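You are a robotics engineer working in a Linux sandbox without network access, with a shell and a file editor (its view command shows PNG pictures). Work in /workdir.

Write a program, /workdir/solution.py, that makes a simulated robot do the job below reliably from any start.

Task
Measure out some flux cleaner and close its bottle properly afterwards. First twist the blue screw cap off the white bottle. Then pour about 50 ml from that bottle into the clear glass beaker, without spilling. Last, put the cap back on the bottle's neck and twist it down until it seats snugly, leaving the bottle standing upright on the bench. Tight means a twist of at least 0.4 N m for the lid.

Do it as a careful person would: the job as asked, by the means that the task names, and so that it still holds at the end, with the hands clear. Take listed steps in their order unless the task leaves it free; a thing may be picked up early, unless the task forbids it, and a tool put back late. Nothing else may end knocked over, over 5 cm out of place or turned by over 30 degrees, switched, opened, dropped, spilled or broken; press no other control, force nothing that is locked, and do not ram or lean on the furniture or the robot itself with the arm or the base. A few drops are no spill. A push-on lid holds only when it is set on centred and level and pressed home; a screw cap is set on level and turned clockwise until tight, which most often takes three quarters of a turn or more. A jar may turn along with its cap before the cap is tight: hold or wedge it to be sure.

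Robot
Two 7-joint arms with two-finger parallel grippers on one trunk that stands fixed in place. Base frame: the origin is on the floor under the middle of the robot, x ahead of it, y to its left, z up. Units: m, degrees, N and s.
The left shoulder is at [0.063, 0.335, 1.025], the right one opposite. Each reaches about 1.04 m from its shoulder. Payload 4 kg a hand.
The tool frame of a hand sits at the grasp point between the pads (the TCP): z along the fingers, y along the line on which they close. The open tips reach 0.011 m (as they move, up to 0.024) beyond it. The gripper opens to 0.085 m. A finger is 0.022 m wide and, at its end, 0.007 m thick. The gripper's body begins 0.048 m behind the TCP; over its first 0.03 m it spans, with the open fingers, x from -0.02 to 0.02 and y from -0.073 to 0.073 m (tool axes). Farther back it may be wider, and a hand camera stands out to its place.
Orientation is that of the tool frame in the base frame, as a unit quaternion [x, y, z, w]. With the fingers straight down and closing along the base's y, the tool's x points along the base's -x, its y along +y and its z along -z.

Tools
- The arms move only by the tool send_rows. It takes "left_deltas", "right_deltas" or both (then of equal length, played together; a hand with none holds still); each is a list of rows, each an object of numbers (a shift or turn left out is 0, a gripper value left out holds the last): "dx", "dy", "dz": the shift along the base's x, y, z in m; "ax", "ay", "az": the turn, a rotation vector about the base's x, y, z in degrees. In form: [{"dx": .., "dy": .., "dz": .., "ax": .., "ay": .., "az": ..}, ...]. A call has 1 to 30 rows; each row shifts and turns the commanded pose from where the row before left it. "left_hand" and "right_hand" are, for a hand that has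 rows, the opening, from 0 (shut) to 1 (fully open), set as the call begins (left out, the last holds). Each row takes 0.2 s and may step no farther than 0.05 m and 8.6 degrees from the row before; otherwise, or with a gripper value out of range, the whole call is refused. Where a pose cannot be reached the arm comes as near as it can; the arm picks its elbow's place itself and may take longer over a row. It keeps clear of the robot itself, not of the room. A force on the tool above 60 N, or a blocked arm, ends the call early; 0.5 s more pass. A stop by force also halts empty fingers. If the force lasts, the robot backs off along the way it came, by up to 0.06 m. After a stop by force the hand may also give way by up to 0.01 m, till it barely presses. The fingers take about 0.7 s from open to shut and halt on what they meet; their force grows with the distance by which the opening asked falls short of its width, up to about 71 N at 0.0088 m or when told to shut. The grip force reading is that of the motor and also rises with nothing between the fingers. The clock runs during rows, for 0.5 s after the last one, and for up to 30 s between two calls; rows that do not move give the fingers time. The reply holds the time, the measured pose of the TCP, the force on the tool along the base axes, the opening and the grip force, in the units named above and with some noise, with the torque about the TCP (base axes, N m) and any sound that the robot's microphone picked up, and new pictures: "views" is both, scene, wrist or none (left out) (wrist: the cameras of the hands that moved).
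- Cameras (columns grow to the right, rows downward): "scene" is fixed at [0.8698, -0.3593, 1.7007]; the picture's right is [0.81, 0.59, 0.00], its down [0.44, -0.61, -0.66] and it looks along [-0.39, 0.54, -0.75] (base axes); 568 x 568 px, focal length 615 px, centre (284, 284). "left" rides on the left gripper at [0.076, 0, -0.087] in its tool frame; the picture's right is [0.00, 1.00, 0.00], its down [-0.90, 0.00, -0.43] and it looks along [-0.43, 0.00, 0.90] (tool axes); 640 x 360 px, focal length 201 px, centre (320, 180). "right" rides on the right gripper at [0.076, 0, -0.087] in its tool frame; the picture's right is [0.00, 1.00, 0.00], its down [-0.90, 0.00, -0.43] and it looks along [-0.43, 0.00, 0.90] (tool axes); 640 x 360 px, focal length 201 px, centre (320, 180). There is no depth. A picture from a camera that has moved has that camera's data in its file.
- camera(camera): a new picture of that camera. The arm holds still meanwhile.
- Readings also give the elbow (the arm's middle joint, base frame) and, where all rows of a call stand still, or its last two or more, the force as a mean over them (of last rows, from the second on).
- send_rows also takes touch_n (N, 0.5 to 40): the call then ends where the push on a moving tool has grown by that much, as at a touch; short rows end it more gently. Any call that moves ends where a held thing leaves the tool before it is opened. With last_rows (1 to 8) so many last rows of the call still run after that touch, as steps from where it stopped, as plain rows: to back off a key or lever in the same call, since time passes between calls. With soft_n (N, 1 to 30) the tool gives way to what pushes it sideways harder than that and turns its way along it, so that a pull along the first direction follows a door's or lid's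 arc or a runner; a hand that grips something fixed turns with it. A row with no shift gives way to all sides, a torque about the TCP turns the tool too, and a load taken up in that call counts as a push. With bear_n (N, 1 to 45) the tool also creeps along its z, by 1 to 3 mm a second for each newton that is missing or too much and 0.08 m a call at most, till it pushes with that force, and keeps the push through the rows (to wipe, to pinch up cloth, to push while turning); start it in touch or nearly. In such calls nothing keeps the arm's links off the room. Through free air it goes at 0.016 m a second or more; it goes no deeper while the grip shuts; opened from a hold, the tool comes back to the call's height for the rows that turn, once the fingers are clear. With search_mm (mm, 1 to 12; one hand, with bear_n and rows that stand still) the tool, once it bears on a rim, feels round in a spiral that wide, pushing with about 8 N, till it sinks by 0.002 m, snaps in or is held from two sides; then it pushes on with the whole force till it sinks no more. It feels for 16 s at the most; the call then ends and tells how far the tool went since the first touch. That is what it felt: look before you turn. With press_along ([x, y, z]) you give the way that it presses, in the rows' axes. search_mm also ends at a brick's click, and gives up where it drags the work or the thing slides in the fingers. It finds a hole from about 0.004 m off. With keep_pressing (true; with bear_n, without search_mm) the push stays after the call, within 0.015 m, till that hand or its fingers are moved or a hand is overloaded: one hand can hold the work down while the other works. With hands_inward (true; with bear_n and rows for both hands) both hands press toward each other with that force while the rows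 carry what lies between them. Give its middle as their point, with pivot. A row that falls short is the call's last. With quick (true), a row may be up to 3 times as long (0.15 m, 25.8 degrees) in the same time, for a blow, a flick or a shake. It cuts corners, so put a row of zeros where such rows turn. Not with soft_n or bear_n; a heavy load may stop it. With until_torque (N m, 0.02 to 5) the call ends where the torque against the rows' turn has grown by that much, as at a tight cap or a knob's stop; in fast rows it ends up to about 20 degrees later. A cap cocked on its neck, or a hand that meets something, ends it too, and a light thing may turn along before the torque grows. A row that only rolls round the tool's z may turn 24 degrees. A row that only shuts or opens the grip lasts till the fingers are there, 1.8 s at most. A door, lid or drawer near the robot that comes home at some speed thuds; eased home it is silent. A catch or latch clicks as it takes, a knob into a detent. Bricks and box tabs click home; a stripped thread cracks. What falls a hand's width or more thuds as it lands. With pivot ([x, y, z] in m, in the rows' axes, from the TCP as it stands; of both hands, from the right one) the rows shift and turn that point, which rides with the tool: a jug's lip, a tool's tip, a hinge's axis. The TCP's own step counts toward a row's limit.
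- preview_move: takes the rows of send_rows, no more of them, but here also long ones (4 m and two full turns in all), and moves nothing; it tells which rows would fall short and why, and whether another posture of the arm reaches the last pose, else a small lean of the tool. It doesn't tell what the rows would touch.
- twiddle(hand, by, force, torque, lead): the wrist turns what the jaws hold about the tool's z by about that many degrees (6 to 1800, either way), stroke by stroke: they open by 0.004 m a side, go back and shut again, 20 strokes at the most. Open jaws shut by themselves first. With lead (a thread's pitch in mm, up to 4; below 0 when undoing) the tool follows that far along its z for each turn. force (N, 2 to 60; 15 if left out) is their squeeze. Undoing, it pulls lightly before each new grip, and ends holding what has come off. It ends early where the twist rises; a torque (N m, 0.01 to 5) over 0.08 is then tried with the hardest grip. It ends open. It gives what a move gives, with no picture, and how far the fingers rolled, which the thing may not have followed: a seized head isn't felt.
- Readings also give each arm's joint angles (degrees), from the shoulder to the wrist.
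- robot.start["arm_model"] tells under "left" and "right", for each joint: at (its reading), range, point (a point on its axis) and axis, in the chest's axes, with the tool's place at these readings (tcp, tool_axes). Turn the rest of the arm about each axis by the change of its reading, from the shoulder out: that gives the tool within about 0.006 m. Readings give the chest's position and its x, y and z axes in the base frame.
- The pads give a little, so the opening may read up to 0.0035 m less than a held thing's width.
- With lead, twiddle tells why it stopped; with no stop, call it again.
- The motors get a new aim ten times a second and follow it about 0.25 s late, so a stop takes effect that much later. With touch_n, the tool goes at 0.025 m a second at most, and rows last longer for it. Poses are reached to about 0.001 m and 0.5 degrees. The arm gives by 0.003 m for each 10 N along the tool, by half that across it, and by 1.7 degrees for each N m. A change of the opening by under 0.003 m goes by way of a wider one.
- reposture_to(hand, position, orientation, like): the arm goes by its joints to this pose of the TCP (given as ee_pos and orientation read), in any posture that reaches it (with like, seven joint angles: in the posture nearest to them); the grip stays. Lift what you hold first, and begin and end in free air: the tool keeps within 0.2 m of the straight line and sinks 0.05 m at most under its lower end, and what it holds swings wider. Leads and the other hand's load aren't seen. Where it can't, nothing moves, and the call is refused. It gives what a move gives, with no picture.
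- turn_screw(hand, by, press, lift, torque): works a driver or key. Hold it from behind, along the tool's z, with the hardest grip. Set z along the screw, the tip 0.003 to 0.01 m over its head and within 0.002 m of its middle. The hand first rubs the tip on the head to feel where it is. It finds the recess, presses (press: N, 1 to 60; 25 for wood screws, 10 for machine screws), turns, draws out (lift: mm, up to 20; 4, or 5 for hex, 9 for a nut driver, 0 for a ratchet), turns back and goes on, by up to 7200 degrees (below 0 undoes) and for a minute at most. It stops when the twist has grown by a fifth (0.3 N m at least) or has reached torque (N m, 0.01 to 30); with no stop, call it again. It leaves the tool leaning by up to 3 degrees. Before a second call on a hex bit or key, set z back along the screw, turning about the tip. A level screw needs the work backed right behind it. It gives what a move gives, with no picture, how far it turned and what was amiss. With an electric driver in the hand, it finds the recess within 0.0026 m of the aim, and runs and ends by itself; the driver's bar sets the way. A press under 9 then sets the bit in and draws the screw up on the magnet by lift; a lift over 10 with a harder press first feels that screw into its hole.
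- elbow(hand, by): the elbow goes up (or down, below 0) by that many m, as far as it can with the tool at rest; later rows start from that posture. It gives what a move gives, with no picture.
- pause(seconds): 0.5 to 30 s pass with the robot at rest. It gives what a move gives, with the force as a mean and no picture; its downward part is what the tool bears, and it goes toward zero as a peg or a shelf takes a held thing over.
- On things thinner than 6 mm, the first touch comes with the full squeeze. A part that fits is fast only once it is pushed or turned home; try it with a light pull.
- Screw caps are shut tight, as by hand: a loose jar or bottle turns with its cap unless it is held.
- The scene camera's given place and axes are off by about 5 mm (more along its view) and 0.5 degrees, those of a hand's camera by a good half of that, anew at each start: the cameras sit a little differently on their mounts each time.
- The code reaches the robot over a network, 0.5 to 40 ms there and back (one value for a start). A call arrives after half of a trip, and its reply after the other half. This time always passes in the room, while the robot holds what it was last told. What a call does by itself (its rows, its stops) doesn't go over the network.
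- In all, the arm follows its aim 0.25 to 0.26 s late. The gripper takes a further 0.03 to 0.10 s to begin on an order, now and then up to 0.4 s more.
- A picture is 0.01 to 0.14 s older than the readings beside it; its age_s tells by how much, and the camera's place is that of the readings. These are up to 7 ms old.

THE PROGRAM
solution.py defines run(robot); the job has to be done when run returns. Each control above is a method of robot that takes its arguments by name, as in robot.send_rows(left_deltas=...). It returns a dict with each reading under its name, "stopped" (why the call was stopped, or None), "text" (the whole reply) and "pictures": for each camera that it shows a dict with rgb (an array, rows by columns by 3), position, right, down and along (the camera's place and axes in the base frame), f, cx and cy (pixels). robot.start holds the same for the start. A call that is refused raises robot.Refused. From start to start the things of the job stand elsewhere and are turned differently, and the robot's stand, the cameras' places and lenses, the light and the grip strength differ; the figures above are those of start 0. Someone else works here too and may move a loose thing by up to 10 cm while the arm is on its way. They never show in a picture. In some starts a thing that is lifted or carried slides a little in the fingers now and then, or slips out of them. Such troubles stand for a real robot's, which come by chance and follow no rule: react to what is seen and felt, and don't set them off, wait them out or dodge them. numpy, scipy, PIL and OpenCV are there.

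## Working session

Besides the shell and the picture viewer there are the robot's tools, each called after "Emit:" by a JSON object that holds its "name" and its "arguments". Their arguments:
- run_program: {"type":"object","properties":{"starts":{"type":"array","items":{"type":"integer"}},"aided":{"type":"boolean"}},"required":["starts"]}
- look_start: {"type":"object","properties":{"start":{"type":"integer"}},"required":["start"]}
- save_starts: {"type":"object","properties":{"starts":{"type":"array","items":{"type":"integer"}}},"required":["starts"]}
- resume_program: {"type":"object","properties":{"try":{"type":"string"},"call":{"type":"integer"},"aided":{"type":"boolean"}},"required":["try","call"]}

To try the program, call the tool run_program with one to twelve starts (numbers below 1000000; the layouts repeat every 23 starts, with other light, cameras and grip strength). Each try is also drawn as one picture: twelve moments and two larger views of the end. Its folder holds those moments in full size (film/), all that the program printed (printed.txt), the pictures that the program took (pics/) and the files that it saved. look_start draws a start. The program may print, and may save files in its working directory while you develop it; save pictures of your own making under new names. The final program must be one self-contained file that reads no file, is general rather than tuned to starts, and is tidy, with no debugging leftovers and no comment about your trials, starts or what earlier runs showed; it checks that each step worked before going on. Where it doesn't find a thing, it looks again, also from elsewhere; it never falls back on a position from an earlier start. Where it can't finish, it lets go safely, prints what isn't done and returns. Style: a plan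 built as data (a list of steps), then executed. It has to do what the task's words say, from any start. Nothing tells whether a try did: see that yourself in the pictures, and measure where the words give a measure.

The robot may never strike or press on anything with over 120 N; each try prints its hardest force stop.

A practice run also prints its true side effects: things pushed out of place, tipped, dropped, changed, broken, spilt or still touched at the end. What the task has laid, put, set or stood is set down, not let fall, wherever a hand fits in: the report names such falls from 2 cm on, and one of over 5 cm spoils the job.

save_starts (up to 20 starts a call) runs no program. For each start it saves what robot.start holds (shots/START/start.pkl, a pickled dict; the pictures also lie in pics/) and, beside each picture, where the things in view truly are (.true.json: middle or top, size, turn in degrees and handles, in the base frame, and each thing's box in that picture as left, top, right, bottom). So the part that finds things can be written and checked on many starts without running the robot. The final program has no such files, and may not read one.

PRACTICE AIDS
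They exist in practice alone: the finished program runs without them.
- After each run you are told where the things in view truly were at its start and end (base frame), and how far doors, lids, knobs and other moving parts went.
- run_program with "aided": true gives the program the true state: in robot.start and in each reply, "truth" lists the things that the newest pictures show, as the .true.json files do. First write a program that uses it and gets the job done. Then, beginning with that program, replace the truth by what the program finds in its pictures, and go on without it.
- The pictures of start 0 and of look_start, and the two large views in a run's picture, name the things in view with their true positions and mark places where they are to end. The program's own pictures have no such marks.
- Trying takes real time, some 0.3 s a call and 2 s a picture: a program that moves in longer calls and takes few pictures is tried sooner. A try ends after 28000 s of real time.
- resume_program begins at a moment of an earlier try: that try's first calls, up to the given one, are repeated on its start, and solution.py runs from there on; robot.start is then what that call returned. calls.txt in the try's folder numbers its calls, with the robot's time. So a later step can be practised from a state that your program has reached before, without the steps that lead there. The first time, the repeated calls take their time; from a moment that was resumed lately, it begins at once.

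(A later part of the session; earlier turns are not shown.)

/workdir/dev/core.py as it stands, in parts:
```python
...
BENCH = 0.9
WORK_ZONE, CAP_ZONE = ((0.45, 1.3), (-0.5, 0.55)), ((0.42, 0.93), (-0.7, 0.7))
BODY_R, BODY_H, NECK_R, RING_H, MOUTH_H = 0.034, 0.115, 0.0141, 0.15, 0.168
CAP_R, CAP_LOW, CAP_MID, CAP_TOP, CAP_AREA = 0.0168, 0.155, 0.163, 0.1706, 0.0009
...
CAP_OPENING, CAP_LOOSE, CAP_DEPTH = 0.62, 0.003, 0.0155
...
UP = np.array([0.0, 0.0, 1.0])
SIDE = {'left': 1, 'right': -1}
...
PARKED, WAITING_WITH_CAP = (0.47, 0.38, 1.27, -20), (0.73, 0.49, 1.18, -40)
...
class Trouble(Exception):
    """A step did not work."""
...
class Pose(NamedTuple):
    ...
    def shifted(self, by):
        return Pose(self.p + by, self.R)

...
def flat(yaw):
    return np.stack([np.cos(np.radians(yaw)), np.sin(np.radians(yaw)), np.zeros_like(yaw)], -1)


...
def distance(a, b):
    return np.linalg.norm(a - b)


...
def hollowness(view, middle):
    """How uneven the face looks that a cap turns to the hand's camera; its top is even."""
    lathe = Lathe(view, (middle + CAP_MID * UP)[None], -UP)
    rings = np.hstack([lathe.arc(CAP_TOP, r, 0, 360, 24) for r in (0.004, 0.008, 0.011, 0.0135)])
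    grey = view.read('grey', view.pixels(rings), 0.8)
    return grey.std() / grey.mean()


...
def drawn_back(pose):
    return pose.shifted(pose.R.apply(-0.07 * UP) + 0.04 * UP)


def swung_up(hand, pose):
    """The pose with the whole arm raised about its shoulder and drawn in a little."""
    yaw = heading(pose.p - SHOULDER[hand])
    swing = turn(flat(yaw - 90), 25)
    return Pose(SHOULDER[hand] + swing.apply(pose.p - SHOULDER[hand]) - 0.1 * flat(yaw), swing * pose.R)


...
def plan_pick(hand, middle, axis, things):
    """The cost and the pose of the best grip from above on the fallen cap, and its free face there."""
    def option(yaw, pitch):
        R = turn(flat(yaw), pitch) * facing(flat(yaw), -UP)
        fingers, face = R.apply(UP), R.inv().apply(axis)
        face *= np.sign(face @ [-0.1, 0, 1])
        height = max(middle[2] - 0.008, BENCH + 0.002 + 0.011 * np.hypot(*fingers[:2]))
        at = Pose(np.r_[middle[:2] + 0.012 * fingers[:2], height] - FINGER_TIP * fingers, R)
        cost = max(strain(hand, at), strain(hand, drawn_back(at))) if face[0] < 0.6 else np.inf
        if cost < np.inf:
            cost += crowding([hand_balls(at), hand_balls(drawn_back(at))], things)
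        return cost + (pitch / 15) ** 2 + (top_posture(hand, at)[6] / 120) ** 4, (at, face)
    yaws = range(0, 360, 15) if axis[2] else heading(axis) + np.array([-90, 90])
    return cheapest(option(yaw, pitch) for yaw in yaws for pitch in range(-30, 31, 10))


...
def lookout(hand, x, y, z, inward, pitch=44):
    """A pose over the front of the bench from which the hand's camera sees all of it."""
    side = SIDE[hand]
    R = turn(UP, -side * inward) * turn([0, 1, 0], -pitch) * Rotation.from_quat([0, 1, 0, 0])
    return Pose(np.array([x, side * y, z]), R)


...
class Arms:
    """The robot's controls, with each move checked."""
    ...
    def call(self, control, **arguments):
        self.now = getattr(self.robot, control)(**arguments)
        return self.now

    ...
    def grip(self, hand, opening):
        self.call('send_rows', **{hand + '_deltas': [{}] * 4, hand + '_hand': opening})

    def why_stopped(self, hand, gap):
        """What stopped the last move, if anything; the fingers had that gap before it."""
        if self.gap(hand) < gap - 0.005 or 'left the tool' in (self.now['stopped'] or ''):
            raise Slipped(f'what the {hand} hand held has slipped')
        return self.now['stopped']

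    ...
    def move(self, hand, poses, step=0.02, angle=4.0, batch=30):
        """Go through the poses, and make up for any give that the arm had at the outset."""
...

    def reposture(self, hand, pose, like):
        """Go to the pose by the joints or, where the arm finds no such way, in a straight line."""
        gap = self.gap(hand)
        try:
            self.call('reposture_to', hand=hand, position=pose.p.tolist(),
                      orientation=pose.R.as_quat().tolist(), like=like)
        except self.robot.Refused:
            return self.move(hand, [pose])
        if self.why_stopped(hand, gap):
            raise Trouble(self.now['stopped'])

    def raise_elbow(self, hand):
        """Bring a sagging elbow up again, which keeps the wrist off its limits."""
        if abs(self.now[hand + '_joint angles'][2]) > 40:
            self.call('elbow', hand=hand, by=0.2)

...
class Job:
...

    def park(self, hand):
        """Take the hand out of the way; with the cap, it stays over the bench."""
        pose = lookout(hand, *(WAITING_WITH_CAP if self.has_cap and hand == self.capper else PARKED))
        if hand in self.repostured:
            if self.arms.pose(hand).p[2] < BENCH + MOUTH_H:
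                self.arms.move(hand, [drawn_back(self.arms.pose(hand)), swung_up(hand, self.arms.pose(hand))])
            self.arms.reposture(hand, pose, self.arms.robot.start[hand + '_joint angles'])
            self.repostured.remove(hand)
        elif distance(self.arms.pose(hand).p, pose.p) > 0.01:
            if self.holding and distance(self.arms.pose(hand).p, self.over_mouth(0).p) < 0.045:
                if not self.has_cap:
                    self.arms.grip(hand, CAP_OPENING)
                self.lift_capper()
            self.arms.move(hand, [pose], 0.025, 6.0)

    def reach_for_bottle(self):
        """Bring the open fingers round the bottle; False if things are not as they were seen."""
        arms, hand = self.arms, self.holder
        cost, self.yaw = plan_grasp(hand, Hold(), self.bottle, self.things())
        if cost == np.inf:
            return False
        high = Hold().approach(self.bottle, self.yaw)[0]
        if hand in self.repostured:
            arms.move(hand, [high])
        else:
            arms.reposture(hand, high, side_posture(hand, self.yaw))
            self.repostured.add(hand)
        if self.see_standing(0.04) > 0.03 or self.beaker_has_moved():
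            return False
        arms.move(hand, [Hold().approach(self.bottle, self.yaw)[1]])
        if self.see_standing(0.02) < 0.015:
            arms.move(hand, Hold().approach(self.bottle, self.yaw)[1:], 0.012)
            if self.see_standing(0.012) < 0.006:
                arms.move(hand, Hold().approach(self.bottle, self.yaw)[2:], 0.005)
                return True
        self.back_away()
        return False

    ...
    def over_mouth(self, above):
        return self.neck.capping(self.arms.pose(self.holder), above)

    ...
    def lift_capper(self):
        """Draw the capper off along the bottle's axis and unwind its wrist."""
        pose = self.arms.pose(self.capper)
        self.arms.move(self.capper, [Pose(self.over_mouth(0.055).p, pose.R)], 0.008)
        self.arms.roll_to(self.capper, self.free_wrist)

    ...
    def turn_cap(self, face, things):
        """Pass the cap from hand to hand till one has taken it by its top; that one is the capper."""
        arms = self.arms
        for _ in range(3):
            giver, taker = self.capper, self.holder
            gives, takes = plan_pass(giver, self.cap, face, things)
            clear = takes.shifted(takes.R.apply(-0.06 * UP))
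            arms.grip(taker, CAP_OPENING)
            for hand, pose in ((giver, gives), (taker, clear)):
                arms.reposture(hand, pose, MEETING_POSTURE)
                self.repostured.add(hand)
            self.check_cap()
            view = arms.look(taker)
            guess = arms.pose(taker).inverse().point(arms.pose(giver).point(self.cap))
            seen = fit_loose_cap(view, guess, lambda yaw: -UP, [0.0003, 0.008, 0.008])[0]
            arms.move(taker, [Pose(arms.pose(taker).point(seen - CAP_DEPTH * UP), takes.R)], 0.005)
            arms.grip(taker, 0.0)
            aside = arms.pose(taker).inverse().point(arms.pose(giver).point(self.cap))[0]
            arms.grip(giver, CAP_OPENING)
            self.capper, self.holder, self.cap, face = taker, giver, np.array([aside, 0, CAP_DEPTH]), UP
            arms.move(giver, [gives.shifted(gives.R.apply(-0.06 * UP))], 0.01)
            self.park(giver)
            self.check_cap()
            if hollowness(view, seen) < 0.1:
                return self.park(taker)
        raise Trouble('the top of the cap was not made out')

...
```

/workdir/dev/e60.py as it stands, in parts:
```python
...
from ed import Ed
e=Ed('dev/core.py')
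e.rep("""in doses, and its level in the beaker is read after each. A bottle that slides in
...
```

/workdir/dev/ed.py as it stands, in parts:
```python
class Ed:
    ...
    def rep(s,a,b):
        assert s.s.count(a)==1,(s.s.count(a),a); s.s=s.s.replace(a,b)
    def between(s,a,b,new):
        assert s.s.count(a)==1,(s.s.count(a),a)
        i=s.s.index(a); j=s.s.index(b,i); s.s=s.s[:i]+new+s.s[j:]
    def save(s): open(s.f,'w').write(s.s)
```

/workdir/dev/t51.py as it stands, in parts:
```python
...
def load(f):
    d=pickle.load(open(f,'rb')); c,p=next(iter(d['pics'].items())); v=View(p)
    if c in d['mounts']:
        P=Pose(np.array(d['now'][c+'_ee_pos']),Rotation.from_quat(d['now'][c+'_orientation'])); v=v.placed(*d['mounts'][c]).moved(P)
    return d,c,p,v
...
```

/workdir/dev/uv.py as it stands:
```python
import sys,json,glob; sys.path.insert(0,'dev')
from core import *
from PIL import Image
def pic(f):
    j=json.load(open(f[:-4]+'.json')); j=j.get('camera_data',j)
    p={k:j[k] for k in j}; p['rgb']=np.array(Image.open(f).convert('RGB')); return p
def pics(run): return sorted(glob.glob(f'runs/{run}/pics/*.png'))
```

```bash
cd /workdir && cat dev/hook.py dev/fault3.py dev/ed.py dev/t49.py
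```

```text
# ---- development hook
import pickle, time, traceback, sys
np.set_printoptions(suppress=True, linewidth=220, precision=2)
LOG = open('log.txt', 'w')
def say(*a): print(*a, file=LOG, flush=True)
class Spy:
    def __init__(s, robot):
        s._r, s.start, s.Refused, s.n, s.known, s.now, s.job, s.prev = robot, robot.start, robot.Refused, 0, {}, robot.start, None, {}
        s.keep('start', robot.start)
    def keep(s, tag, out):
        for t in out.get('truth', []): s.known[t['name']] = t
        if out.get('pictures'):
            j = s.job
            pickle.dump(dict(tag=tag, pics={c: dict(p) for c, p in out['pictures'].items()}, truth=out.get('truth'), now={k: v for k, v in s.now.items() if k not in ('pictures', 'text', 'arm_model', 'truth')},
                H=j and j.holder, mounts=j and j.arms.mounts, beaker=j and j.beaker, bottle=j and j.bottle, capped=j and j.capped), open(f'p{s.n:03d}_{tag}.pkl', 'wb'))
    def __getattr__(s, name):
        def f(**k):
            stack = [fr.name for fr in traceback.extract_stack() if fr.name in vars(Job)]
            out = getattr(s._r, name)(**k); s.n += 1
            if 'left_ee_pos' in out: s.now = out
            s.keep('-'.join(stack[-2:]), out)
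            msg = ''
            if name != 'camera' and s.job.holder:
                for nm, h in (('flux cleaner bottle', s.job.holder), ('lid', s.job.capper), ('lab beaker', None)):
                    t = next((t for t in out.get('truth', []) if t['name'] == nm), None)
                    if not t: continue
                    c = np.array(t['centre'])
                    if h and s.now[h + '_finger_gap'] < 0.075 and s.now[h + '_gripper_force'] > 20:
                        P = Pose(np.array(s.now[h + '_ee_pos']), Rotation.from_quat(s.now[h + '_orientation'])); loc = P.inverse().point(c) * 1000
                        if nm + 'h' not in s.prev or np.linalg.norm(loc - s.prev[nm + 'h']) > 2.5: msg += f" {nm[:4]} IN HAND {loc.round(1)} tilt {t.get('tilt')};"; s.prev[nm + 'h'] = loc
                    elif nm != 'lid' and nm in s.prev and np.linalg.norm(c - s.prev[nm]) > 0.003: msg += f" {nm[:4]} MOVED {np.round(c - s.prev[nm], 3) * 1000};"
                    s.prev[nm] = c
            extra = [l for l in out['text'].split('\n') if l and not l.startswith(('left', 'right', 'chest', 'time', 'stopped'))] if name != 'camera' else []
            if name == 'pause' and k['seconds'] > 1.6: msg += f" force {out[s.job.holder + '_mean force']}"
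            if msg or extra or out.get('stopped') or name == 'twiddle':
                say(s.n, out.get('time_s'), '/'.join(stack[-2:]), name, msg, out.get('stopped') or '', extra or '')
            return out
        return f
def true(name): return np.array(SPY.known[name]['centre']) if name in SPY.known else np.full(3, np.nan)
def wrap(owner, name, after):
    f = owner[name] if isinstance(owner, dict) else getattr(owner, name)
    def g(*a, **k):
        r = f(*a, **k); say('   ', SPY.n, name, after(r, *a, **k)); return r
    owner.__setitem__(name, g) if isinstance(owner, dict) else setattr(owner, name, g)
G = globals()
def held_err(r, view, capped, play=0):
    P = SPY.job.arms.pose(SPY.job.holder); a = leaning(r[1], r[2])
    return f"mouth {r[0] * 1000} lean {r[1]:.1f} roll {r[2]:.1f} lift {r[3] * 1000:.1f} q {r[4]:.2f} err {(r[0] - 0.084 * a - P.inverse().point(true('flux cleaner bottle'))) * 1000} gap {SPY.job.arms.gap(SPY.job.holder)}" + (f" truelift {np.linalg.norm(true('lid') - true('flux cleaner bottle')) * 1000 - 79:.1f}" if play else '')
wrap(G, 'fit_held', held_err)
wrap(G, 'fit_mount', lambda r, v: f"{r[0] * 1000} q {r[1]:.2f}")
wrap(G, 'fit_standing', lambda r, *a: f"err {(r[0] - true('flux cleaner bottle'))[:2] * 1000} q {r[1]:.2f}")
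NAMES = {'bottle_sign': 'flux cleaner bottle', 'beaker_sign': 'lab beaker', 'spray_sign': 'flux cleaner spray bottle'}
wrap(G, 'scan', lambda r, v, sign, *a: f"{sign.__name__} {r[0][:2] * 1000} err {(r[0] - true(NAMES[sign.__name__]))[:2] * 1000} strength {r[1]:.2f}")
wrap(Job, 'see_beaker', lambda r, j, *a: f"{r} err {(j.beaker - true('lab beaker'))[:2] * 1000} z {(j.beaker[2] - BENCH) * 1000:.1f} q {LASTQ[0]:.2f}")
wrap(Gauge, 'millilitres', lambda r, g, v: f"{r} model {SPY.job.poured:.1f} rim {g.steady(v)[1]:.2f}/{g.clear:.2f} peak {(g.profile(v, g.steady(v)[0] + g.offset) - g.empty).max():.2f}")
wrap(Job, 'dose', lambda r, j, w, t: f'TILT {r} asked {t:.2f} true ml {15.2 * ((r or 0) - 80.71):.1f}')
wrap(Job, 'measure', lambda r, j, *a: f'poured {j.poured:.1f}')
wrap(Arms, 'raise_elbow', lambda r, a, h: f"{a.now[h + '_joint angles']}")
wrap(Job, 'carry', lambda r, j, *a: f"{j.arms.now[j.holder + '_joint angles']}")
wrap(Job, 'see_cap', lambda r, j: f"lift {r * 1000:.1f} q {LASTQ[0]:.2f} seat {j.cap_seat() * 1000} cap {j.cap * 1000} true {j.arms.pose(j.capper).inverse().point(true('lid')) * 1000}")
wrap(G, 'likeliest_spot', lambda r, g, m: f'{r * 1000}')
wrap(Job, 'choose_hands', lambda r, j: j.holder)
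wrap(Job, 'present', lambda r, j: f"{j.arms.pose(j.holder).point(j.hold.mouth)}")
wrap(Job, 'bring_capper', lambda r, j: f"{j.arms.now[j.capper + '_joint angles']}")
wrap(Job, 'go_to_beaker', lambda r, j: f"{r[0]} {j.arms.now[j.holder + '_joint angles']}")
LASTQ = [0]; _search = search
def search(*a):
    r = _search(*a); LASTQ[0] = r[1]; return r
_init = Job.__init__
def init(s, robot): _init(s, robot); robot.job = s
Job.__init__ = init
_tinit = Trouble.__init__
def tinit(s, *a):
    _tinit(s, *a); say('!!! TROUBLE', SPY.n, type(s).__name__, a, [fr.name for fr in traceback.extract_stack() if fr.name in vars(Job)], SPY.now['left_joint angles'], SPY.now['right_joint angles'])
Trouble.__init__ = tinit
_run = run
def run(robot):
    global SPY
    SPY = Spy(robot)
    try: _run(SPY)
    except Exception as e: say(traceback.format_exc()); print('CRASH', repr(e)[:150])
    say('END', SPY.now['time_s'])
def lying_err(r, views, *a):
    c, l = true('flux cleaner bottle'), true('lid'); ax = unit(l - c)
    return f"mouth {r[0][:2] * 1000} yaw {r[1]:.1f} strength {r[2]:.2f} q {LASTQ[0]:.2f} err {(r[0] - c - 0.084 * flat(r[1]))[:2] * 1000} yaw err {(r[1] - heading(ax) + 180) % 360 - 180:.1f} z {c[2]}"
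wrap(G, 'fit_lying', lying_err)
wrap(Job, 'grip_lying', lambda r, j, m, y, roll: f"{r} {j.holder} lean {j.hold.lean} roll {roll} {j.arms.now[j.holder + '_joint angles']}")
wrap(Job, 'plan_laying', lambda r, j, *a: f"{r.p} yaw {heading(r.R.apply(j.hold.axis)):.0f}")
wrap(Arms, 'reposture', lambda r, a, h, p, like: f"{h} like {np.round(like)} got {a.now[h + '_joint angles']}")

# ---- fault injection: the cap is let go on its way to the waiting pose, several times
NAMES['cap_sign'] = 'lid'
def lid_state():
    t = SPY.known.get('lid', {}); return {k: v for k, v in t.items() if k not in ('name', 'box', 'size')}
wrap(G, 'fit_fallen_cap', lambda r, *a: f"{r[0] * 1000} axis {r[1]} q {r[2]:.2f} err {(r[0] - true('lid')) * 1000} {lid_state()}")
wrap(G, 'hollowness', lambda r, v, m: f"{r:.3f} seen {m * 1000} true in capper {SPY.job.arms.pose(SPY.job.capper).inverse().point(true('lid')) * 1000} cap {SPY.job.cap * 1000}")
wrap(G, 'plan_pass', lambda r, g, m, f, t: f"{g} middle {m * 1000} true {SPY.job.arms.pose(g).inverse().point(true('lid')) * 1000} face {f}")
wrap(Job, 'pick_cap', lambda r, j, *a: f"{r} {j.capper} gap {j.arms.gap(j.capper)}")
DROPS = 3
def drops(j):
    a = j.arms
    FR = np.random.default_rng(int(np.asarray(a.robot.start['pictures']['scene']['rgb']).sum()))
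    keep = Job.take_bottle
    for k in range(DROPS):
        h = j.capper; j.park(h)
        P = lookout(h, FR.uniform(0.68, 0.73), FR.uniform(0.42, 0.5) if j.holding else FR.uniform(0.3, 0.5), FR.uniform(1.15, 1.2), FR.uniform(-55, -35), FR.uniform(28, 50))
        a.move(h, [P], 0.03, 6.0); a.grip(h, CAP_OPENING); a.call('pause', seconds=1.5); j.has_cap = False; a.scene()
        say('FAULT drop', k, 'from', P.p, 'to', true('lid'), lid_state())
        Job.take_bottle = keep if k == DROPS - 1 else (lambda s: None)
        try: attempt(j, lambda j: j.has_cap or j.fetch_cap())
        finally: Job.take_bottle = keep
        say('FETCHED', k, j.capper, SPY.now['time_s'])
PLAN[3] = ('drops', drops, lambda j: j.has_cap)
class Ed:
    def __init__(s,f): s.f=f; s.s=open(f).read()
    def rep(s,a,b):
        assert s.s.count(a)==1,(s.s.count(a),a); s.s=s.s.replace(a,b)
    def between(s,a,b,new):
        assert s.s.count(a)==1,(s.s.count(a),a)
        i=s.s.index(a); j=s.s.index(b,i); s.s=s.s[:i]+new+s.s[j:]
    def save(s): open(s.f,'w').write(s.s)
import sys,time; sys.path.insert(0,'dev')
from uv import *
import pickle
# planners
for hand,s in SIDE.items():
  for x in (0.5,0.6,0.7,0.78,0.85):
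    row=[]
    for y in (0.1,0.3,0.5,0.6):
        m=np.array([x,s*y,BENCH+0.0078]); c,(at,face)=plan_pick(hand,m,UP,[]); n=0
        for yaw in range(0,180,15):
            c2,(a2,f2)=plan_pick(hand,np.r_[m[:2],BENCH+CAP_R],flat(yaw),[]); n+=c2<np.inf
        row.append(f"{c:5.1f} f{face.round(1)} side {n:2d}/12")
    print(hand,x,' | '.join(row))
  break
for face in (UP,unit(np.array([.5,0,.87])),unit(np.array([-.5,0,.87])),np.array([-1.,0,0]),unit(np.array([-.87,0,.5]))):
  for g in SIDE:
    t=time.time(); gv,tk=plan_pass(g,np.array([0,0,.015]),face,[(np.array([.8,0,.9]),.04,.17)])
    print(g,face.round(2),gv.p.round(2),gv.R.apply(UP).round(2),gv.R.apply([1,0,0]).round(2),tk.R.apply(UP).round(2),tk.R.apply([1,0,0]).round(2),round(strain(g,gv),2),round(strain(OTHER[g],tk),2),round(time.time()-t,1))
L=pickle.load(open('dev/layouts.pkl','rb'))
for k,l in L.items():
    b,k_,s=l['flux cleaner bottle'],l['lab beaker'],l['flux cleaner spray bottle']
    out=[]
    for h in SIDE:
        th=[(s,SPRAY_R,SPRAY_H),(lookout(OTHER[h],*WAITING_WITH_CAP).p,.08,.5),(k_,BEAKER_R+.008,BEAKER_H+.002)]
        g=plan_grasp(h,Hold(),b,th)[0]; p=plan_pour(h,Hold(),k_,th[:2])[0]; w=plan_work(h,Hold(),th)
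        out.append(f"{h} g {g:5.1f} p {p:5.1f} w {w[0]:4.1f} {w[1][0][:2].round(2)}")
    print(k,b[:2],k_[:2],' | '.join(out))
print([strain('left',lookout('left',*w)) for w in CAP_LOOKOUTS+[WAITING_WITH_CAP]])
fs=pics('029_start2010')
V=[View(pic([f for f in fs if n in f][0])) for n in ('101_scene','071_right','103_left')]
for vs in ([V[0]],[V[1]],[V[2]],V): print(scan(vs,cap_sign,(),0.2), scan(vs,cap_sign,[np.array([.53,.377,.9])],0.2))
print(fit_fallen_cap(V[1],np.array([.53,.377])))
```

```bash
cd /workdir && python - <<'E'
import pickle, numpy as np
np.set_printoptions(suppress=True, precision=2, linewidth=250)
L=pickle.load(open('dev/layouts.pkl','rb'))
for k,l in L.items():
    print(k, ' | '.join(f"{n[:14]} {np.array(v)[:2]}" for n,v in l.items()))
E
```

```text
12 flux cleaner b [0.7  0.19] | lab beaker [0.84 0.03] | flux cleaner s [1.11 0.24]
11 flux cleaner b [ 0.85 -0.07] | lab beaker [ 0.8  -0.28] | flux cleaner s [0.97 0.16]
8 flux cleaner b [0.89 0.23] | lab beaker [ 0.69 -0.01] | flux cleaner s [1.03 0.21]
10 flux cleaner b [ 0.84 -0.06] | lab beaker [0.87 0.04] | flux cleaner s [0.98 0.11]
16 flux cleaner b [0.98 0.02] | lab beaker [0.84 0.11] | flux cleaner s [1.19 0.21]
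5 flux cleaner b [0.65 0.01] | lab beaker [ 0.84 -0.07] | flux cleaner s [0.91 0.26]
6 flux cleaner b [0.81 0.09] | lab beaker [ 0.83 -0.05] | flux cleaner s [0.98 0.21]
7 flux cleaner b [0.73 0.2 ] | lab beaker [0.91 0.19] | flux cleaner s [1.06 0.26]
18 flux cleaner b [0.81 0.11] | lab beaker [ 0.78 -0.06] | flux cleaner s [1.01 0.17]
19 flux cleaner b [0.86 0.18] | lab beaker [ 0.83 -0.12] | flux cleaner s [1.06 0.1 ]
2 flux cleaner b [0.76 0.13] | lab beaker [ 0.78 -0.07] | flux cleaner s [1.03 0.11]
14 flux cleaner b [0.77 0.11] | lab beaker [0.93 0.05] | flux cleaner s [1.06 0.32]
3 flux cleaner b [ 0.76 -0.09] | lab beaker [ 0.95 -0.22] | flux cleaner s [1.03 0.11]
21 flux cleaner b [0.8  0.11] | lab beaker [ 0.8  -0.09] | flux cleaner s [1.   0.16]
4 flux cleaner b [0.63 0.27] | lab beaker [0.65 0.06] | flux cleaner s [1.   0.16]
1 flux cleaner b [ 0.72 -0.02] | lab beaker [ 0.93 -0.02] | flux cleaner s [1.04 0.11]
9 flux cleaner b [0.84 0.09] | lab beaker [ 0.96 -0.02] | flux cleaner s [1.05 0.21]
22 flux cleaner b [0.64 0.01] | lab beaker [0.66 0.19] | flux cleaner s [1.06 0.22]
15 flux cleaner b [0.65 0.15] | lab beaker [0.8 0. ] | flux cleaner s [1.14 0.16]
13 flux cleaner b [0.78 0.06] | lab beaker [ 0.95 -0.13] | flux cleaner s [1.11 0.3 ]
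20 flux cleaner b [0.85 0.34] | lab beaker [ 0.7  -0.03] | flux cleaner s [1.16 0.21]
0 flux cleaner b [0.78 0.13] | lab beaker [ 0.73 -0.01] | flux cleaner s [1.06 0.23]
17 flux cleaner b [0.81 0.23] | lab beaker [0.68 0.06] | flux cleaner s [1.06 0.25]
```

View /workdir/start0/pics/000_scene.png

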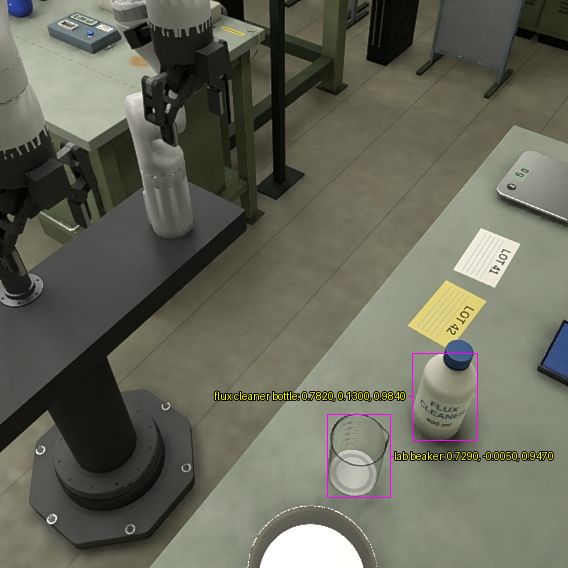

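```bash
cd /workdir && python - <<'E'
import sys; sys.path.insert(0,'dev')
from ed import Ed
e=Ed('dev/core.py')
e.between("    def park(self, hand):","    def reach_for_bottle",'''    def park(self, hand):
        """Take the hand out of the way; with the cap, it waits over the bench."""
        arms = self.arms
        if hand in self.repostured:
            if arms.pose(hand).p[2] < BENCH + MOUTH_H:
                arms.move(hand, [drawn_back(arms.pose(hand)), swung_up(hand, arms.pose(hand))])
            arms.reposture(hand, lookout(hand, *PARKED), arms.robot.start[hand + '_joint angles'])
            self.repostured.remove(hand)
        pose = lookout(hand, *(WAITING_WITH_CAP if self.has_cap and hand == self.capper else PARKED))
        if distance(arms.pose(hand).p, pose.p) > 0.01:
            if self.holding and distance(arms.pose(hand).p, self.over_mouth(0).p) < 0.045:
                if not self.has_cap:
                    arms.grip(hand, CAP_OPENING)
                self.lift_capper()
            arms.move(hand, [pose], 0.025, 6.0)

''')
e.rep("((0.42, 0.93), (-0.7, 0.7))","((0.42, 1.0), (-0.7, 0.7))")
e.rep("for pitch in range(-30, 31, 10))","for pitch in range(-50, 51, 10))")
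e.rep("hollowness(view, seen) < 0.1:","hollowness(view, seen) < 0.15:")
e.save()
E
cat > dev/t54.py <<'E'
import sys,time; sys.path.insert(0,'dev')
from uv import *
for hand,s in SIDE.items():
  for x in (0.5,0.6,0.7,0.78,0.85,0.92,0.99):
    row=[]
    for y in (0.0,0.15,0.3,0.5,0.6):
        m=np.array([x,s*y,BENCH+0.0078]); c,(at,face)=plan_pick(hand,m,UP,[]); n=0
        for yaw in range(0,180,15):
            c2,(a2,f2)=plan_pick(hand,np.r_[m[:2],BENCH+CAP_R],flat(yaw),[]); n+=c2<np.inf
        row.append(f"{c:5.1f} f{face.round(1)} side {n:2d}/12")
    print(hand,x,' | '.join(row))
  break
E
python dev/t54.py; cat dev/uv.py
```

```text
left 0.5   0.0 f[-0. -0.  1.] side 12/12 |   0.0 f[-0. -0.  1.] side 12/12 |   0.0 f[-0. -0.  1.] side 12/12 |   0.0 f[-0. -0.  1.] side 12/12 |   0.0 f[-0. -0.  1.] side 12/12
left 0.6   0.4 f[-0.2 -0.   1. ] side 12/12 |   0.0 f[-0. -0.  1.] side 12/12 |   0.0 f[-0. -0.  1.] side 12/12 |   0.0 f[-0. -0.  1.] side 12/12 |   0.2 f[-0. -0.  1.] side 12/12
left 0.7   1.8 f[-0.3 -0.   0.9] side 10/12 |   0.5 f[-0.2  0.   1. ] side 11/12 |   0.4 f[-0.2 -0.   1. ] side 12/12 |   0.5 f[-0.2 -0.   1. ] side 11/12 |   1.1 f[-0.2 -0.   1. ] side 10/12
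left 0.78   4.0 f[-0.5  0.   0.9] side  8/12 |   1.9 f[-0.3  0.   0.9] side  9/12 |   1.8 f[-0.3  0.   0.9] side 10/12 |   1.9 f[-0.3 -0.   0.9] side  9/12 |   2.5 f[-0.3 -0.   0.9] side  9/12
left 0.85   5.5 f[-0.5  0.   0.9] side  6/12 |   4.1 f[-0.5  0.   0.9] side  7/12 |   4.0 f[-0.5  0.   0.9] side  8/12 |   4.0 f[-0.5  0.   0.9] side  8/12 |   4.5 f[-0.5  0.   0.9] side  7/12
left 0.92  11.4 f[-0.8 -0.   0.6] side  4/12 |   7.4 f[-0.6 -0.   0.8] side  5/12 |   5.5 f[-0.5  0.   0.9] side  6/12 |   7.4 f[-0.6 -0.   0.8] side  6/12 |   8.1 f[-0.6 -0.   0.8] side  5/12
left 0.99   inf f[ 0.8 -0.   0.6] side  0/12 |  12.2 f[-0.8 -0.   0.6] side  2/12 |  11.6 f[-0.8  0.   0.6] side  3/12 |  12.0 f[-0.8 -0.   0.6] side  2/12 |   inf f[ 0.8 -0.   0.6] side  0/12
import sys,json,glob; sys.path.insert(0,'dev')
from core import *
from PIL import Image
def pic(f):
    j=json.load(open(f[:-4]+'.json')); j=j.get('camera_data',j)
    p={k:j[k] for k in j}; p['rgb']=np.array(Image.open(f).convert('RGB')); return p
def pics(run): return sorted(glob.glob(f'runs/{run}/pics/*.png'))
```

```bash
cd /workdir && cat dev/core.py dev/hook.py dev/fault3.py > solution.py && python -c "import solution" && rm -f log.txt
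```

```text
(no output)
```

Emit:
{"name": "run_program", "arguments": {"starts": [13,4,9], "aided": true}}

```text
start 13: the program ran to its end; ended at 399 s after 199 calls; force stops 0; side effects: wash/cap is still touched; wash/cap was dropped, not set down; picture: runs/033_start13/film.png
truly, at the start (base frame, m): flux cleaner bottle middle [0.781, 0.057, 0.984], turned -114.0 degrees; lab beaker middle [0.951, -0.126, 0.947], turned 151.0 degrees
truly, at the end (base frame, m): flux cleaner bottle middle [0.782, 0.057, 0.984], turned -107.0 degrees; lab beaker middle [0.951, -0.126, 0.947], turned 151.0 degrees; lid middle [0.615, 0.061, 1.21], turned 178.0 degrees; steel parts dish middle [0.81, -0.081, 0.921], turned -90.0 degrees
truly, parts that move: flux cleaner spray bottle trigger turns from 0 (shut) to 20 (open) degrees: -0 at the start, -0 to -0 on the way, -0 at the end; left side bench drawer slides from 0 (shut) to 415 (open) mm: 0 at the start, 0 to 0 on the way, 0 at the end; parts scale tare button slides from 0 (shut) to 2 (open) mm: -0 at the start, -0 to -0 on the way, -0 at the end
Not done: drops (the left hand fell short of its pose).
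Not done: screw the cap back on (an earlier step failed).
Not done: stand the bottle on the bench (an earlier step failed).
Not done: clear the hands (the left hand fell short of its pose).

start 4: the program ran to its end; ended at 277 s after 161 calls; force stops 0; side effects: wash/cap on the floor; picture: runs/033_start4/film.png
truly, at the start (base frame, m): flux cleaner bottle middle [0.632, 0.268, 0.984], turned -3.0 degrees; lab beaker middle [0.646, 0.058, 0.947], turned -52.0 degrees; lid middle [0.632, 0.268, 1.063], turned -3.0 degrees; steel parts dish middle [0.696, -0.22, 0.921], turned -90.0 degrees
truly, at the end (base frame, m): flux cleaner bottle middle [0.633, 0.27, 0.984], turned 2.0 degrees; lab beaker middle [0.646, 0.058, 0.947], turned -52.0 degrees; lot card middle [0.71, 0.32, 0.9], turned -93.0 degrees
truly, parts that move: flux cleaner spray bottle trigger turns from 0 (shut) to 20 (open) degrees: -0 at the start, -0 to -0 on the way, -0 at the end; left side bench drawer slides from 0 (shut) to 415 (open) mm: 0 at the start, 0 to 0 on the way, 0 at the end; parts scale tare button slides from 0 (shut) to 2 (open) mm: -0 at the start, -0 to -0 on the way, -0 at the end
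Not done: drops (the fallen cap was not found within reach).
Not done: screw the cap back on (an earlier step failed).
Not done: stand the bottle on the bench (an earlier step failed).

start 9: the program ran to its end; ended at 202 s after 144 calls; force stops 0; side effects: none; picture: runs/033_start9/film.png
truly, at the start (base frame, m): flux cleaner bottle middle [0.84, 0.088, 0.984], turned 135.0 degrees; lab beaker middle [0.957, -0.022, 0.947], turned -124.0 degrees; lot card middle [0.56, 0.37, 0.9], turned -93.0 degrees; marker pen middle [0.57, -0.4, 0.909], turned -70.0 degrees
truly, at the end (base frame, m): flux cleaner bottle middle [0.84, 0.088, 0.984], turned 134.0 degrees; lab beaker middle [0.957, -0.022, 0.947], turned -124.0 degrees; steel parts dish middle [0.755, -0.17, 0.921], turned -90.0 degrees; flux cleaner spray bottle trigger middle [1.055, 0.241, 1.08], turned to -0.0 degrees (shut 0.0, open 20.0); flux cleaner spray bottle middle [1.055, 0.21, 1.012], turned -90.0 degrees; lot card middle [0.56, 0.37, 0.9], turned -93.0 degrees; lot card middle [0.56, 0.53, 0.9], turned -88.0 degrees; ink pad middle [0.79, 0.4, 0.908], turned -90.0 degrees
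truly, parts that move: flux cleaner spray bottle trigger turns from 0 (shut) to 20 (open) degrees: -0 at the start, -0 to -0 on the way, -0 at the end; parts scale tare button slides from 0 (shut) to 2 (open) mm: -0 at the start, -0 to -0 on the way, -0 at the end
Not done: drops (the fallen cap was not found within reach).
Not done: screw the cap back on (the fallen cap was not found within reach).
```

```bash
cd /workdir && for k in 13 4 9; do echo == $k; awk '/take_cap_off\/twist/{f=1} f' runs/033_start$k/log.txt | grep -v "fit_held\|carry\|raise_elbow\|fit_standing\|let_bottle_go" | cut -c1-260; done
```

```text
== 13
52 90.7 take_cap_off/twist twiddle  lid IN HAND [-0.7  0.1 17. ] tilt 22; it has come off its thread and is still held ['fingers rolled: -301.0', 'strokes: 3']
61 109.7  send_rows   ['heard: thud']
FAULT drop 0 from [0.69 0.43 1.19] to [0.79 0.53 0.91] {'centre': [0.792, 0.531, 0.908], 'yaw': -83.0, 'tilt': 0, 'foot_top_z': [0.9, 0.916]}
    77 scan cap_sign [786. 530.] err [-6. -1.] strength 1.99
    96 reposture right like [ 31.   3.  -0.  74.   0. 103. 149.] got [37.9, -15.6, 20.4, 93.3, 32.9, 66.4, 139.7]
    98 reposture left like [-15.  30.   0.  70.   0.  30.   0.] got [-15.8, 12.5, 0.3, 71.1, -1.3, 51.5, 1.6]
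    101 fit_fallen_cap [790.49 530.71 909.  ] axis [0. 0. 1.] q 0.38 err [-1.51 -0.29  1.  ] {'centre': [0.792, 0.531, 0.908], 'yaw': -83.0, 'tilt': 0, 'foot_top_z': [0.9, 0.916]}
    103 reposture left like [-15.  30.   0.  70.   0.  30.  -0.] got [-15.2, 13.0, 1.0, 70.2, -1.5, 51.7, 1.5]
    106 fit_fallen_cap [791.39 530.49 907.  ] axis [0. 0. 1.] q 0.46 err [-0.61 -0.51 -1.  ] {'centre': [0.792, 0.531, 0.908], 'yaw': -83.0, 'tilt': 0, 'foot_top_z': [0.9, 0.916]}
108 197.2 fetch_cap/pick_cap send_rows  lid IN HAND [-3.6  0.5 17.8] tilt 0;  
    110 pick_cap [-0.34 -0.    0.94] left gap 0.0331
    110 plan_pass left middle [-4.43 -0.   18.61] true [-3.59 -0.08 17.6 ] face [-0.34 -0.    0.94]
    113 reposture left like [-25  55 -50  65 -45  60  95] got [-5.0, 65.9, -43.8, 51.4, -71.8, 67.3, 66.8]
    114 reposture right like [-25  55 -50  65 -45  60  95] got [-45.6, 64.7, -78.7, 73.8, -29.8, 50.1, 138.7]
118 225.8 fetch_cap/turn_cap send_rows  flux IN HAND [-179.7 -125.3  187. ] tilt 0;  
120 229.1 fetch_cap/turn_cap send_rows  lid IN HAND [ 0.7 -0.  15.3] tilt 90;  
    122 reposture left like [ 29.   0.   0.  77.   0. 103. 151.] got [35.5, -15.5, 19.1, 93.5, 31.7, 65.6, 140.7]
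    122 hollowness 0.685 seen [ 0.67 -1.81 77.38] true in capper [ 0.73 -0.08 15.27] cap [ 0.25  0.   15.5 ]
    122 plan_pass right middle [ 0.25  0.   15.5 ] true [ 0.73 -0.08 15.27] face [0. 0. 1.]
    124 reposture right like [-25  55 -50  65 -45  60  95] got [-25.8, 63.6, -57.1, 48.2, -42.1, 76.9, 48.9]
    125 reposture left like [-25  55 -50  65 -45  60  95] got [-14.8, 64.8, -62.4, 49.7, -38.0, 62.2, 137.9]
129 253.2 fetch_cap/turn_cap send_rows  flux IN HAND [-211.9   95.6 -141.4] tilt 0;  
    133 reposture right like [ 31.   3.  -0.  74.   0. 103. 149.] got [35.5, -15.5, 19.0, 93.3, 31.8, 65.9, 140.5]
    133 hollowness 0.015 seen [ 1.12 -0.81 75.33] true in capper [ 0.38 -0.65 15.9 ] cap [ 0.53  0.   15.5 ]
    134 reposture left like [ 29.   0.   0.  77.   0. 103. 151.] got [36.0, -15.7, 19.3, 93.5, 32.0, 65.8, 140.4]
FETCHED 0 left 271.9
138 274.9  send_rows   ['heard: thud']
FAULT drop 1 from [0.72 0.5  1.18] to [0.74 0.51 0.91] {'centre': [0.741, 0.511, 0.908], 'yaw': -68.0, 'tilt': 0, 'foot_top_z': [0.9, 0.916]}
    150 scan cap_sign [735. 512.] err [-6.  1.] strength 1.98
    153 reposture left like [-15.  30.   0.  70.   0.  30.  -0.] got [-13.4, 11.8, 2.8, 69.9, -1.2, 63.6, 1.5]
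    157 fit_fallen_cap [737.87 510.52 908.97] axis [0. 0. 1.] q 0.45 err [-3.13 -0.48  0.97] {'centre': [0.741, 0.511, 0.908], 'yaw': -68.0, 'tilt': 0, 'foot_top_z': [0.9, 0.916]}
    159 reposture left like [-15.  30.   0.  70.   0.  30.  -0.] got [-14.8, 12.1, 0.3, 69.1, -0.1, 63.8, 0.0]
    163 fit_fallen_cap [740.03 511.54 907.  ] axis [0. 0. 1.] q 0.43 err [-0.97  0.54 -1.  ] {'centre': [0.741, 0.511, 0.908], 'yaw': -68.0, 'tilt': 0, 'foot_top_z': [0.9, 0.916]}
165 324.4 fetch_cap/pick_cap send_rows  lid IN HAND [-0.1  0.3 18.1] tilt 0;  
    167 pick_cap [-0.17 -0.    0.98] left gap 0.0336
    167 plan_pass left middle [-1.03 -0.   18.91] true [-0.09  0.07 17.9 ] face [-0.17 -0.    0.98]
    169 reposture left like [-25  55 -50  65 -45  60  95] got [-7.0, 56.2, -39.6, 63.9, -77.6, 58.0, 72.7]
    170 reposture right like [-25  55 -50  65 -45  60  95] got [-25.4, 60.7, -38.6, 43.7, -56.6, 89.5, 141.9]
174 351.8 fetch_cap/turn_cap send_rows  flux IN HAND [-214.1  -93.7  169.7] tilt 0;  
176 355.3 fetch_cap/turn_cap send_rows  lid IN HAND [-1.7 -0.1 15.5] tilt 90;  
    177 reposture left like [ 29.   0.   0.  77.   0. 103. 151.] got [36.4, -15.5, 19.6, 93.3, 32.0, 66.1, 140.3]
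    177 hollowness 0.725 seen [ 1.33 -0.83 77.81] true in capper [-1.59 -0.14 16.5 ] cap [-1.5  0.  15.5]
    177 plan_pass right middle [-1.5  0.  15.5] true [-1.59 -0.14 16.5 ] face [0. 0. 1.]
    179 reposture right like [-25  55 -50  65 -45  60  95] got [-26.6, 65.3, -62.5, 48.0, -37.0, 75.4, 137.0]
    180 reposture left like [-25  55 -50  65 -45  60  95] got [-3.5, 55.0, -20.2, 50.2, -75.9, 78.1, 58.2]
184 376.7 fetch_cap/turn_cap send_rows  flux IN HAND [ -94.1 -211.6 -140.6] tilt 0;  
    187 reposture right like [ 31.   3.  -0.  74.   0. 103. 149.] got [36.9, -15.6, 19.8, 93.4, 32.5, 66.1, 140.0]
    187 hollowness 0.035 seen [ 0.11  1.41 75.07] true in capper [-0.08  0.52 15.2 ] cap [ 0.08  0.   15.5 ]
!!! TROUBLE 191 FellShort ('the left hand fell short of its pose',) ['fetch_cap', 'turn_cap', 'park'] [2.7, 60.3, -10.3, 2.9, -55.5, 113.1, 51.0] [36.9, -15.6, 19.7, 93.4, 32.5, 66.1, 140.0]
!!! TROUBLE 191 Trouble ('an earlier step failed',) [] [2.7, 60.3, -10.3, 2.9, -55.5, 113.1, 51.0] [36.9, -15.6, 19.7, 93.4, 32.5, 66.1, 140.0]
!!! TROUBLE 191 Trouble ('an earlier step failed',) [] [2.7, 60.3, -10.3, 2.9, -55.5, 113.1, 51.0] [36.9, -15.6, 19.7, 93.4, 32.5, 66.1, 140.0]
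!!! TROUBLE 194 FellShort ('the left hand fell short of its pose',) ['clear_hands', 'lay_cap_down', 'park'] [2.5, 56.8, -0.2, 1.8, -57.9, 118.5, 59.0] [36.9, -15.6, 19.7, 93.4, 32.5, 66.1, 140.0]
END 399.2
== 4
47 86.2 take_cap_off/twist twiddle  lid IN HAND [ 0.   0.1 16.5] tilt 22; it has come off its thread and is still held ['fingers rolled: -281.0', 'strokes: 3']
50 95.6 take_cap_off/lift_capper send_rows  lid IN HAND [ 0.2  0.  13.7] tilt 23;  
56 104.5  send_rows   ['heard: thud']
FAULT drop 0 from [0.7  0.47 1.19] to [0.75 0.51 0.91] {'centre': [0.751, 0.511, 0.908], 'yaw': 2.0, 'tilt': 1, 'foot_top_z': [0.9, 0.916]}
    68 scan cap_sign [738. 506.] err [-13.  -5.] strength 1.00
    85 reposture right like [ 40.  35.  -0.  27.   0. 118. 140.] got [37.8, -15.5, 20.6, 93.0, 32.4, 66.5, 140.3]
    87 reposture left like [-14.  30.   0.  70.   0.  30.  -1.] got [-15.5, 12.1, -1.1, 69.3, 0.6, 63.7, -0.7]
    90 fit_fallen_cap [750.2  510.33 908.85] axis [0. 0. 1.] q 0.55 err [-0.8  -0.67  0.85] {'centre': [0.751, 0.511, 0.908], 'yaw': 2.0, 'tilt': 1, 'foot_top_z': [0.9, 0.916]}
    92 reposture left like [-14.  30.   0.  70.   0.  30.  -1.] got [-29.5, 7.8, -17.6, 80.6, 5.1, 46.8, -4.0]
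    96 fit_fallen_cap [750.36 510.29 909.  ] axis [0. 0. 1.] q 0.57 err [-0.64 -0.71  1.  ] {'centre': [0.751, 0.511, 0.908], 'yaw': 2.0, 'tilt': 1, 'foot_top_z': [0.9, 0.916]}
98 188.1 fetch_cap/pick_cap send_rows  lid IN HAND [-2.7  0.3 19.2] tilt 1;  
    99 pick_cap [-0.34 -0.    0.94] left gap 0.0333
    99 plan_pass left middle [-2.82 -0.   18.04] true [-2.37  0.33 17.72] face [-0.34 -0.    0.94]
101 198.1 fetch_cap/turn_cap reposture_to  lid IN HAND [ -97.2 -214.4  239.1] tilt 90; stopped (left hand): the held thing left the tool; the commanded pose is now the measured one ['heard: thud']
!!! TROUBLE 101 Slipped ('what the left hand held has slipped',) ['fetch_cap', 'turn_cap'] [-26.2, 11.5, -19.9, 84.8, -7.9, 39.6, 1.1] [37.7, -15.5, 20.5, 93.0, 32.4, 66.5, 140.3]
102 200.1 recover send_rows   ['heard: thud']
103 207.1 fetch_cap/park reposture_to   ['heard: thud']
    103 reposture left like [ -66.   21. -106.   78.   21.  107.  146.] got [-99.8, 22.4, -135.1, 91.7, 50.9, 76.9, 126.6]
    110 scan cap_sign [999. 113.] err [ 255. -445.] strength 0.30
    121 scan cap_sign [873. 302.] err [ 129. -256.] strength 0.00
    131 scan cap_sign [930. 308.] err [ 186. -250.] strength 0.65
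    140 scan cap_sign [999. 113.] err [ 255. -445.] strength 0.21
    150 scan cap_sign [873. 302.] err [ 129. -256.] strength 0.00
    160 scan cap_sign [966. 158.] err [ 222. -400.] strength 0.48
!!! TROUBLE 160 Trouble ('the fallen cap was not found within reach',) ['fetch_cap'] [-32.5, 7.4, -46.9, 58.7, 17.2, 99.2, 150.1] [49.5, 4.2, 51.1, 61.5, 3.7, 97.2, 159.7]
!!! TROUBLE 160 Trouble ('an earlier step failed',) [] [-32.5, 7.4, -46.9, 58.7, 17.2, 99.2, 150.1] [49.5, 4.2, 51.1, 61.5, 3.7, 97.2, 159.7]
!!! TROUBLE 160 Trouble ('an earlier step failed',) [] [-32.5, 7.4, -46.9, 58.7, 17.2, 99.2, 150.1] [49.5, 4.2, 51.1, 61.5, 3.7, 97.2, 159.7]
END 277.1
== 9
47 84.7 take_cap_off/twist twiddle  lid IN HAND [ 0.6  0.1 18.3] tilt 22; it has come off its thread and is still held ['fingers rolled: -301.0', 'strokes: 3']
56 103.4  send_rows   ['heard: thud']
FAULT drop 0 from [0.73 0.42 1.16] to [1.09 0.23 0.92] {'centre': [1.089, 0.226, 0.917], 'yaw': 98.0, 'tilt': 90, 'foot_top_z': [0.897, 0.936]}
    70 scan cap_sign [762. 347.] err [-327.  121.] strength 0.00
    75 scan cap_sign [726. 347.] err [-363.  121.] strength 0.00
    80 scan cap_sign [762. 347.] err [-327.  121.] strength 0.00
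    85 scan cap_sign [762. 347.] err [-327.  121.] strength 0.00
    90 scan cap_sign [723. 350.] err [-366.  124.] strength 0.00
    95 scan cap_sign [762. 347.] err [-327.  121.] strength 0.00
!!! TROUBLE 95 Trouble ('the fallen cap was not found within reach',) ['fetch_cap'] [27.2, 4.0, 25.0, 60.5, 6.6, 97.6, 157.4] [39.5, 47.6, 22.8, 71.7, 25.9, -18.5, -40.0]
    102 scan cap_sign [762. 347.] err [-327.  121.] strength 0.00
    107 scan cap_sign [726. 347.] err [-363.  121.] strength 0.00
    112 scan cap_sign [762. 347.] err [-327.  121.] strength 0.00
    117 scan cap_sign [762. 347.] err [-327.  121.] strength 0.00
    123 scan cap_sign [726. 353.] err [-363.  127.] strength 0.00
    128 scan cap_sign [762. 347.] err [-327.  121.] strength 0.00
!!! TROUBLE 128 Trouble ('the fallen cap was not found within reach',) ['recap', 'fetch_cap'] [42.2, 4.2, 42.5, 60.9, 5.0, 97.6, 158.8] [39.9, 47.8, 23.4, 71.5, 24.9, -18.1, -39.7]
134 186.3 put_bottle_down/lower_bottle send_rows  flux IN HAND [-13.5   0.3  -2.3] tilt 3;  
END 201.9
```

```bash
cd /workdir && sed -n 183,200p runs/033_start13/calls.txt | cut -c1-420; ls runs/033_start13 | head -20; grep -n -i "refus" runs/03[1-3]_start*/calls.txt | cut -c1-400 | head
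```

```text
183 375.0 s send_rows
184 376.7 s send_rows
185 378.3 s send_rows
186 380.4 s send_rows
187 386.8 s reposture_to
188 389.6 s send_rows
189 390.3 s send_rows
190 391.0 s send_rows
191 391.8 s send_rows
192 397.0 s send_rows
193 398.2 s send_rows
194 399.2 s send_rows
calls.txt
film
film.png
log.txt
p000_start.pkl
p003_go_to_lookout-calibrate.pkl
p006_go_to_lookout-calibrate.pkl
p008_survey.pkl
p010_survey.pkl
p015_reach_for_bottle-see_standing.pkl
p016_beaker_has_moved-all_views.pkl
p018_beaker_has_moved-all_views.pkl
p020_beaker_has_moved-all_views.pkl
p024_reach_for_bottle-see_standing.pkl
p028_reach_for_bottle-see_standing.pkl
p033_check_hold-see_held.pkl
p043_check_hold-see_held.pkl
p048_take_cap_off-see_held.pkl
p058_take_cap_off-see_held.pkl
p063_.pkl
```

```bash
cd /workdir && cat dev/core.py > solution.py && cat >> solution.py <<'E'

def run(robot):
    a = Arms(robot); h='left'
    print(a.now['left_joint angles'], a.pose(h).p, a.pose(h).R.as_matrix().round(2))
    pose = lookout(h, *PARKED)
    for like in ([29,0,0,77,0,103,151], [35,-15,19,93,32,66,140], None):
        try:
            k = dict(like=like) if like else {}
            r = robot.reposture_to(hand=h, position=pose.p.tolist(), orientation=pose.R.as_quat().tolist(), **k)
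            print('ok', like, r['left_joint angles']); return
        except robot.Refused as e: print(like, e)
E
```

```text
(no output)
```

Emit:
{"name": "resume_program", "arguments": {"try": "033_start13", "call": 187}}

```text
start 13: the program ran to its end; ended at 388 s after 3 calls; force stops 0; side effects: wash/cap is still touched; wash/cap was dropped, not set down; picture: runs/034_start13/film.png
truly, at the start (base frame, m): flux cleaner bottle middle [0.781, 0.057, 0.984], turned -114.0 degrees; lab beaker middle [0.951, -0.126, 0.947], turned 151.0 degrees
truly, at the end (base frame, m): flux cleaner bottle middle [0.782, 0.057, 0.984], turned -107.0 degrees; lab beaker middle [0.951, -0.126, 0.947], turned 151.0 degrees; lid middle [0.7, -0.099, 1.201], turned 180.0 degrees; steel parts dish middle [0.81, -0.081, 0.921], turned -90.0 degrees; marker pen middle [0.77, -0.4, 0.909], turned -70.0 degrees
truly, parts that move: flux cleaner spray bottle trigger turns from 0 (shut) to 20 (open) degrees: -0 at the start, -0 to -0 on the way, -0 at the end; left side bench drawer slides from 0 (shut) to 415 (open) mm: 0 at the start, 0 to 0 on the way, 0 at the end
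[1.7, 55.9, -21.3, 48.3, -75.8, 72.4, 57.3] [ 0.6997 -0.0843  1.2006] [[ 0.71 -0.71  0.  ]
 [ 0.   -0.   -1.  ]
 [ 0.71  0.71 -0.  ]]
[29, 0, 0, 77, 0, 103, 151] it found no way there; nothing moved
[35, -15, 19, 93, 32, 66, 140] it found no way there; nothing moved
None it found no way there; nothing moved
```

```bash
cd /workdir && python - <<'E'
import sys; sys.path.insert(0,'dev')
from ed import Ed
e=Ed('dev/core.py')
e.between("    def reposture(self, hand, pose, like):","    def raise_elbow",'''    def reposture(self, hand, pose, like, tries=3):
        """Go to the pose by the joints; where the arm finds no such way, shift it nearer first."""
        gap, now = self.gap(hand), self.pose(hand)
        try:
            self.call('reposture_to', hand=hand, position=pose.p.tolist(),
                      orientation=pose.R.as_quat().tolist(), like=like)
        except self.robot.Refused:
            if tries == 1:
                return self.move(hand, [pose])
            self.move(hand, [now.shifted(0.4 * (pose.p - now.p))])
            return self.reposture(hand, pose, like, tries - 1)
        if self.why_stopped(hand, gap):
            raise Trouble(self.now['stopped'])

''')
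e.save()
E
cat dev/core.py > solution.py && cat >> solution.py <<'E'

def run(robot):
    a = Arms(robot); h='left'
    a.reposture(h, lookout(h, *PARKED), [29,0,0,77,0,103,151]); print(a.now['left_joint angles'], a.now['time_s'])
    a.move(h, [lookout(h, *WAITING_WITH_CAP)], 0.025, 6.0); print(a.now['left_joint angles'], a.now['time_s'])
E
```

```text
(no output)
```

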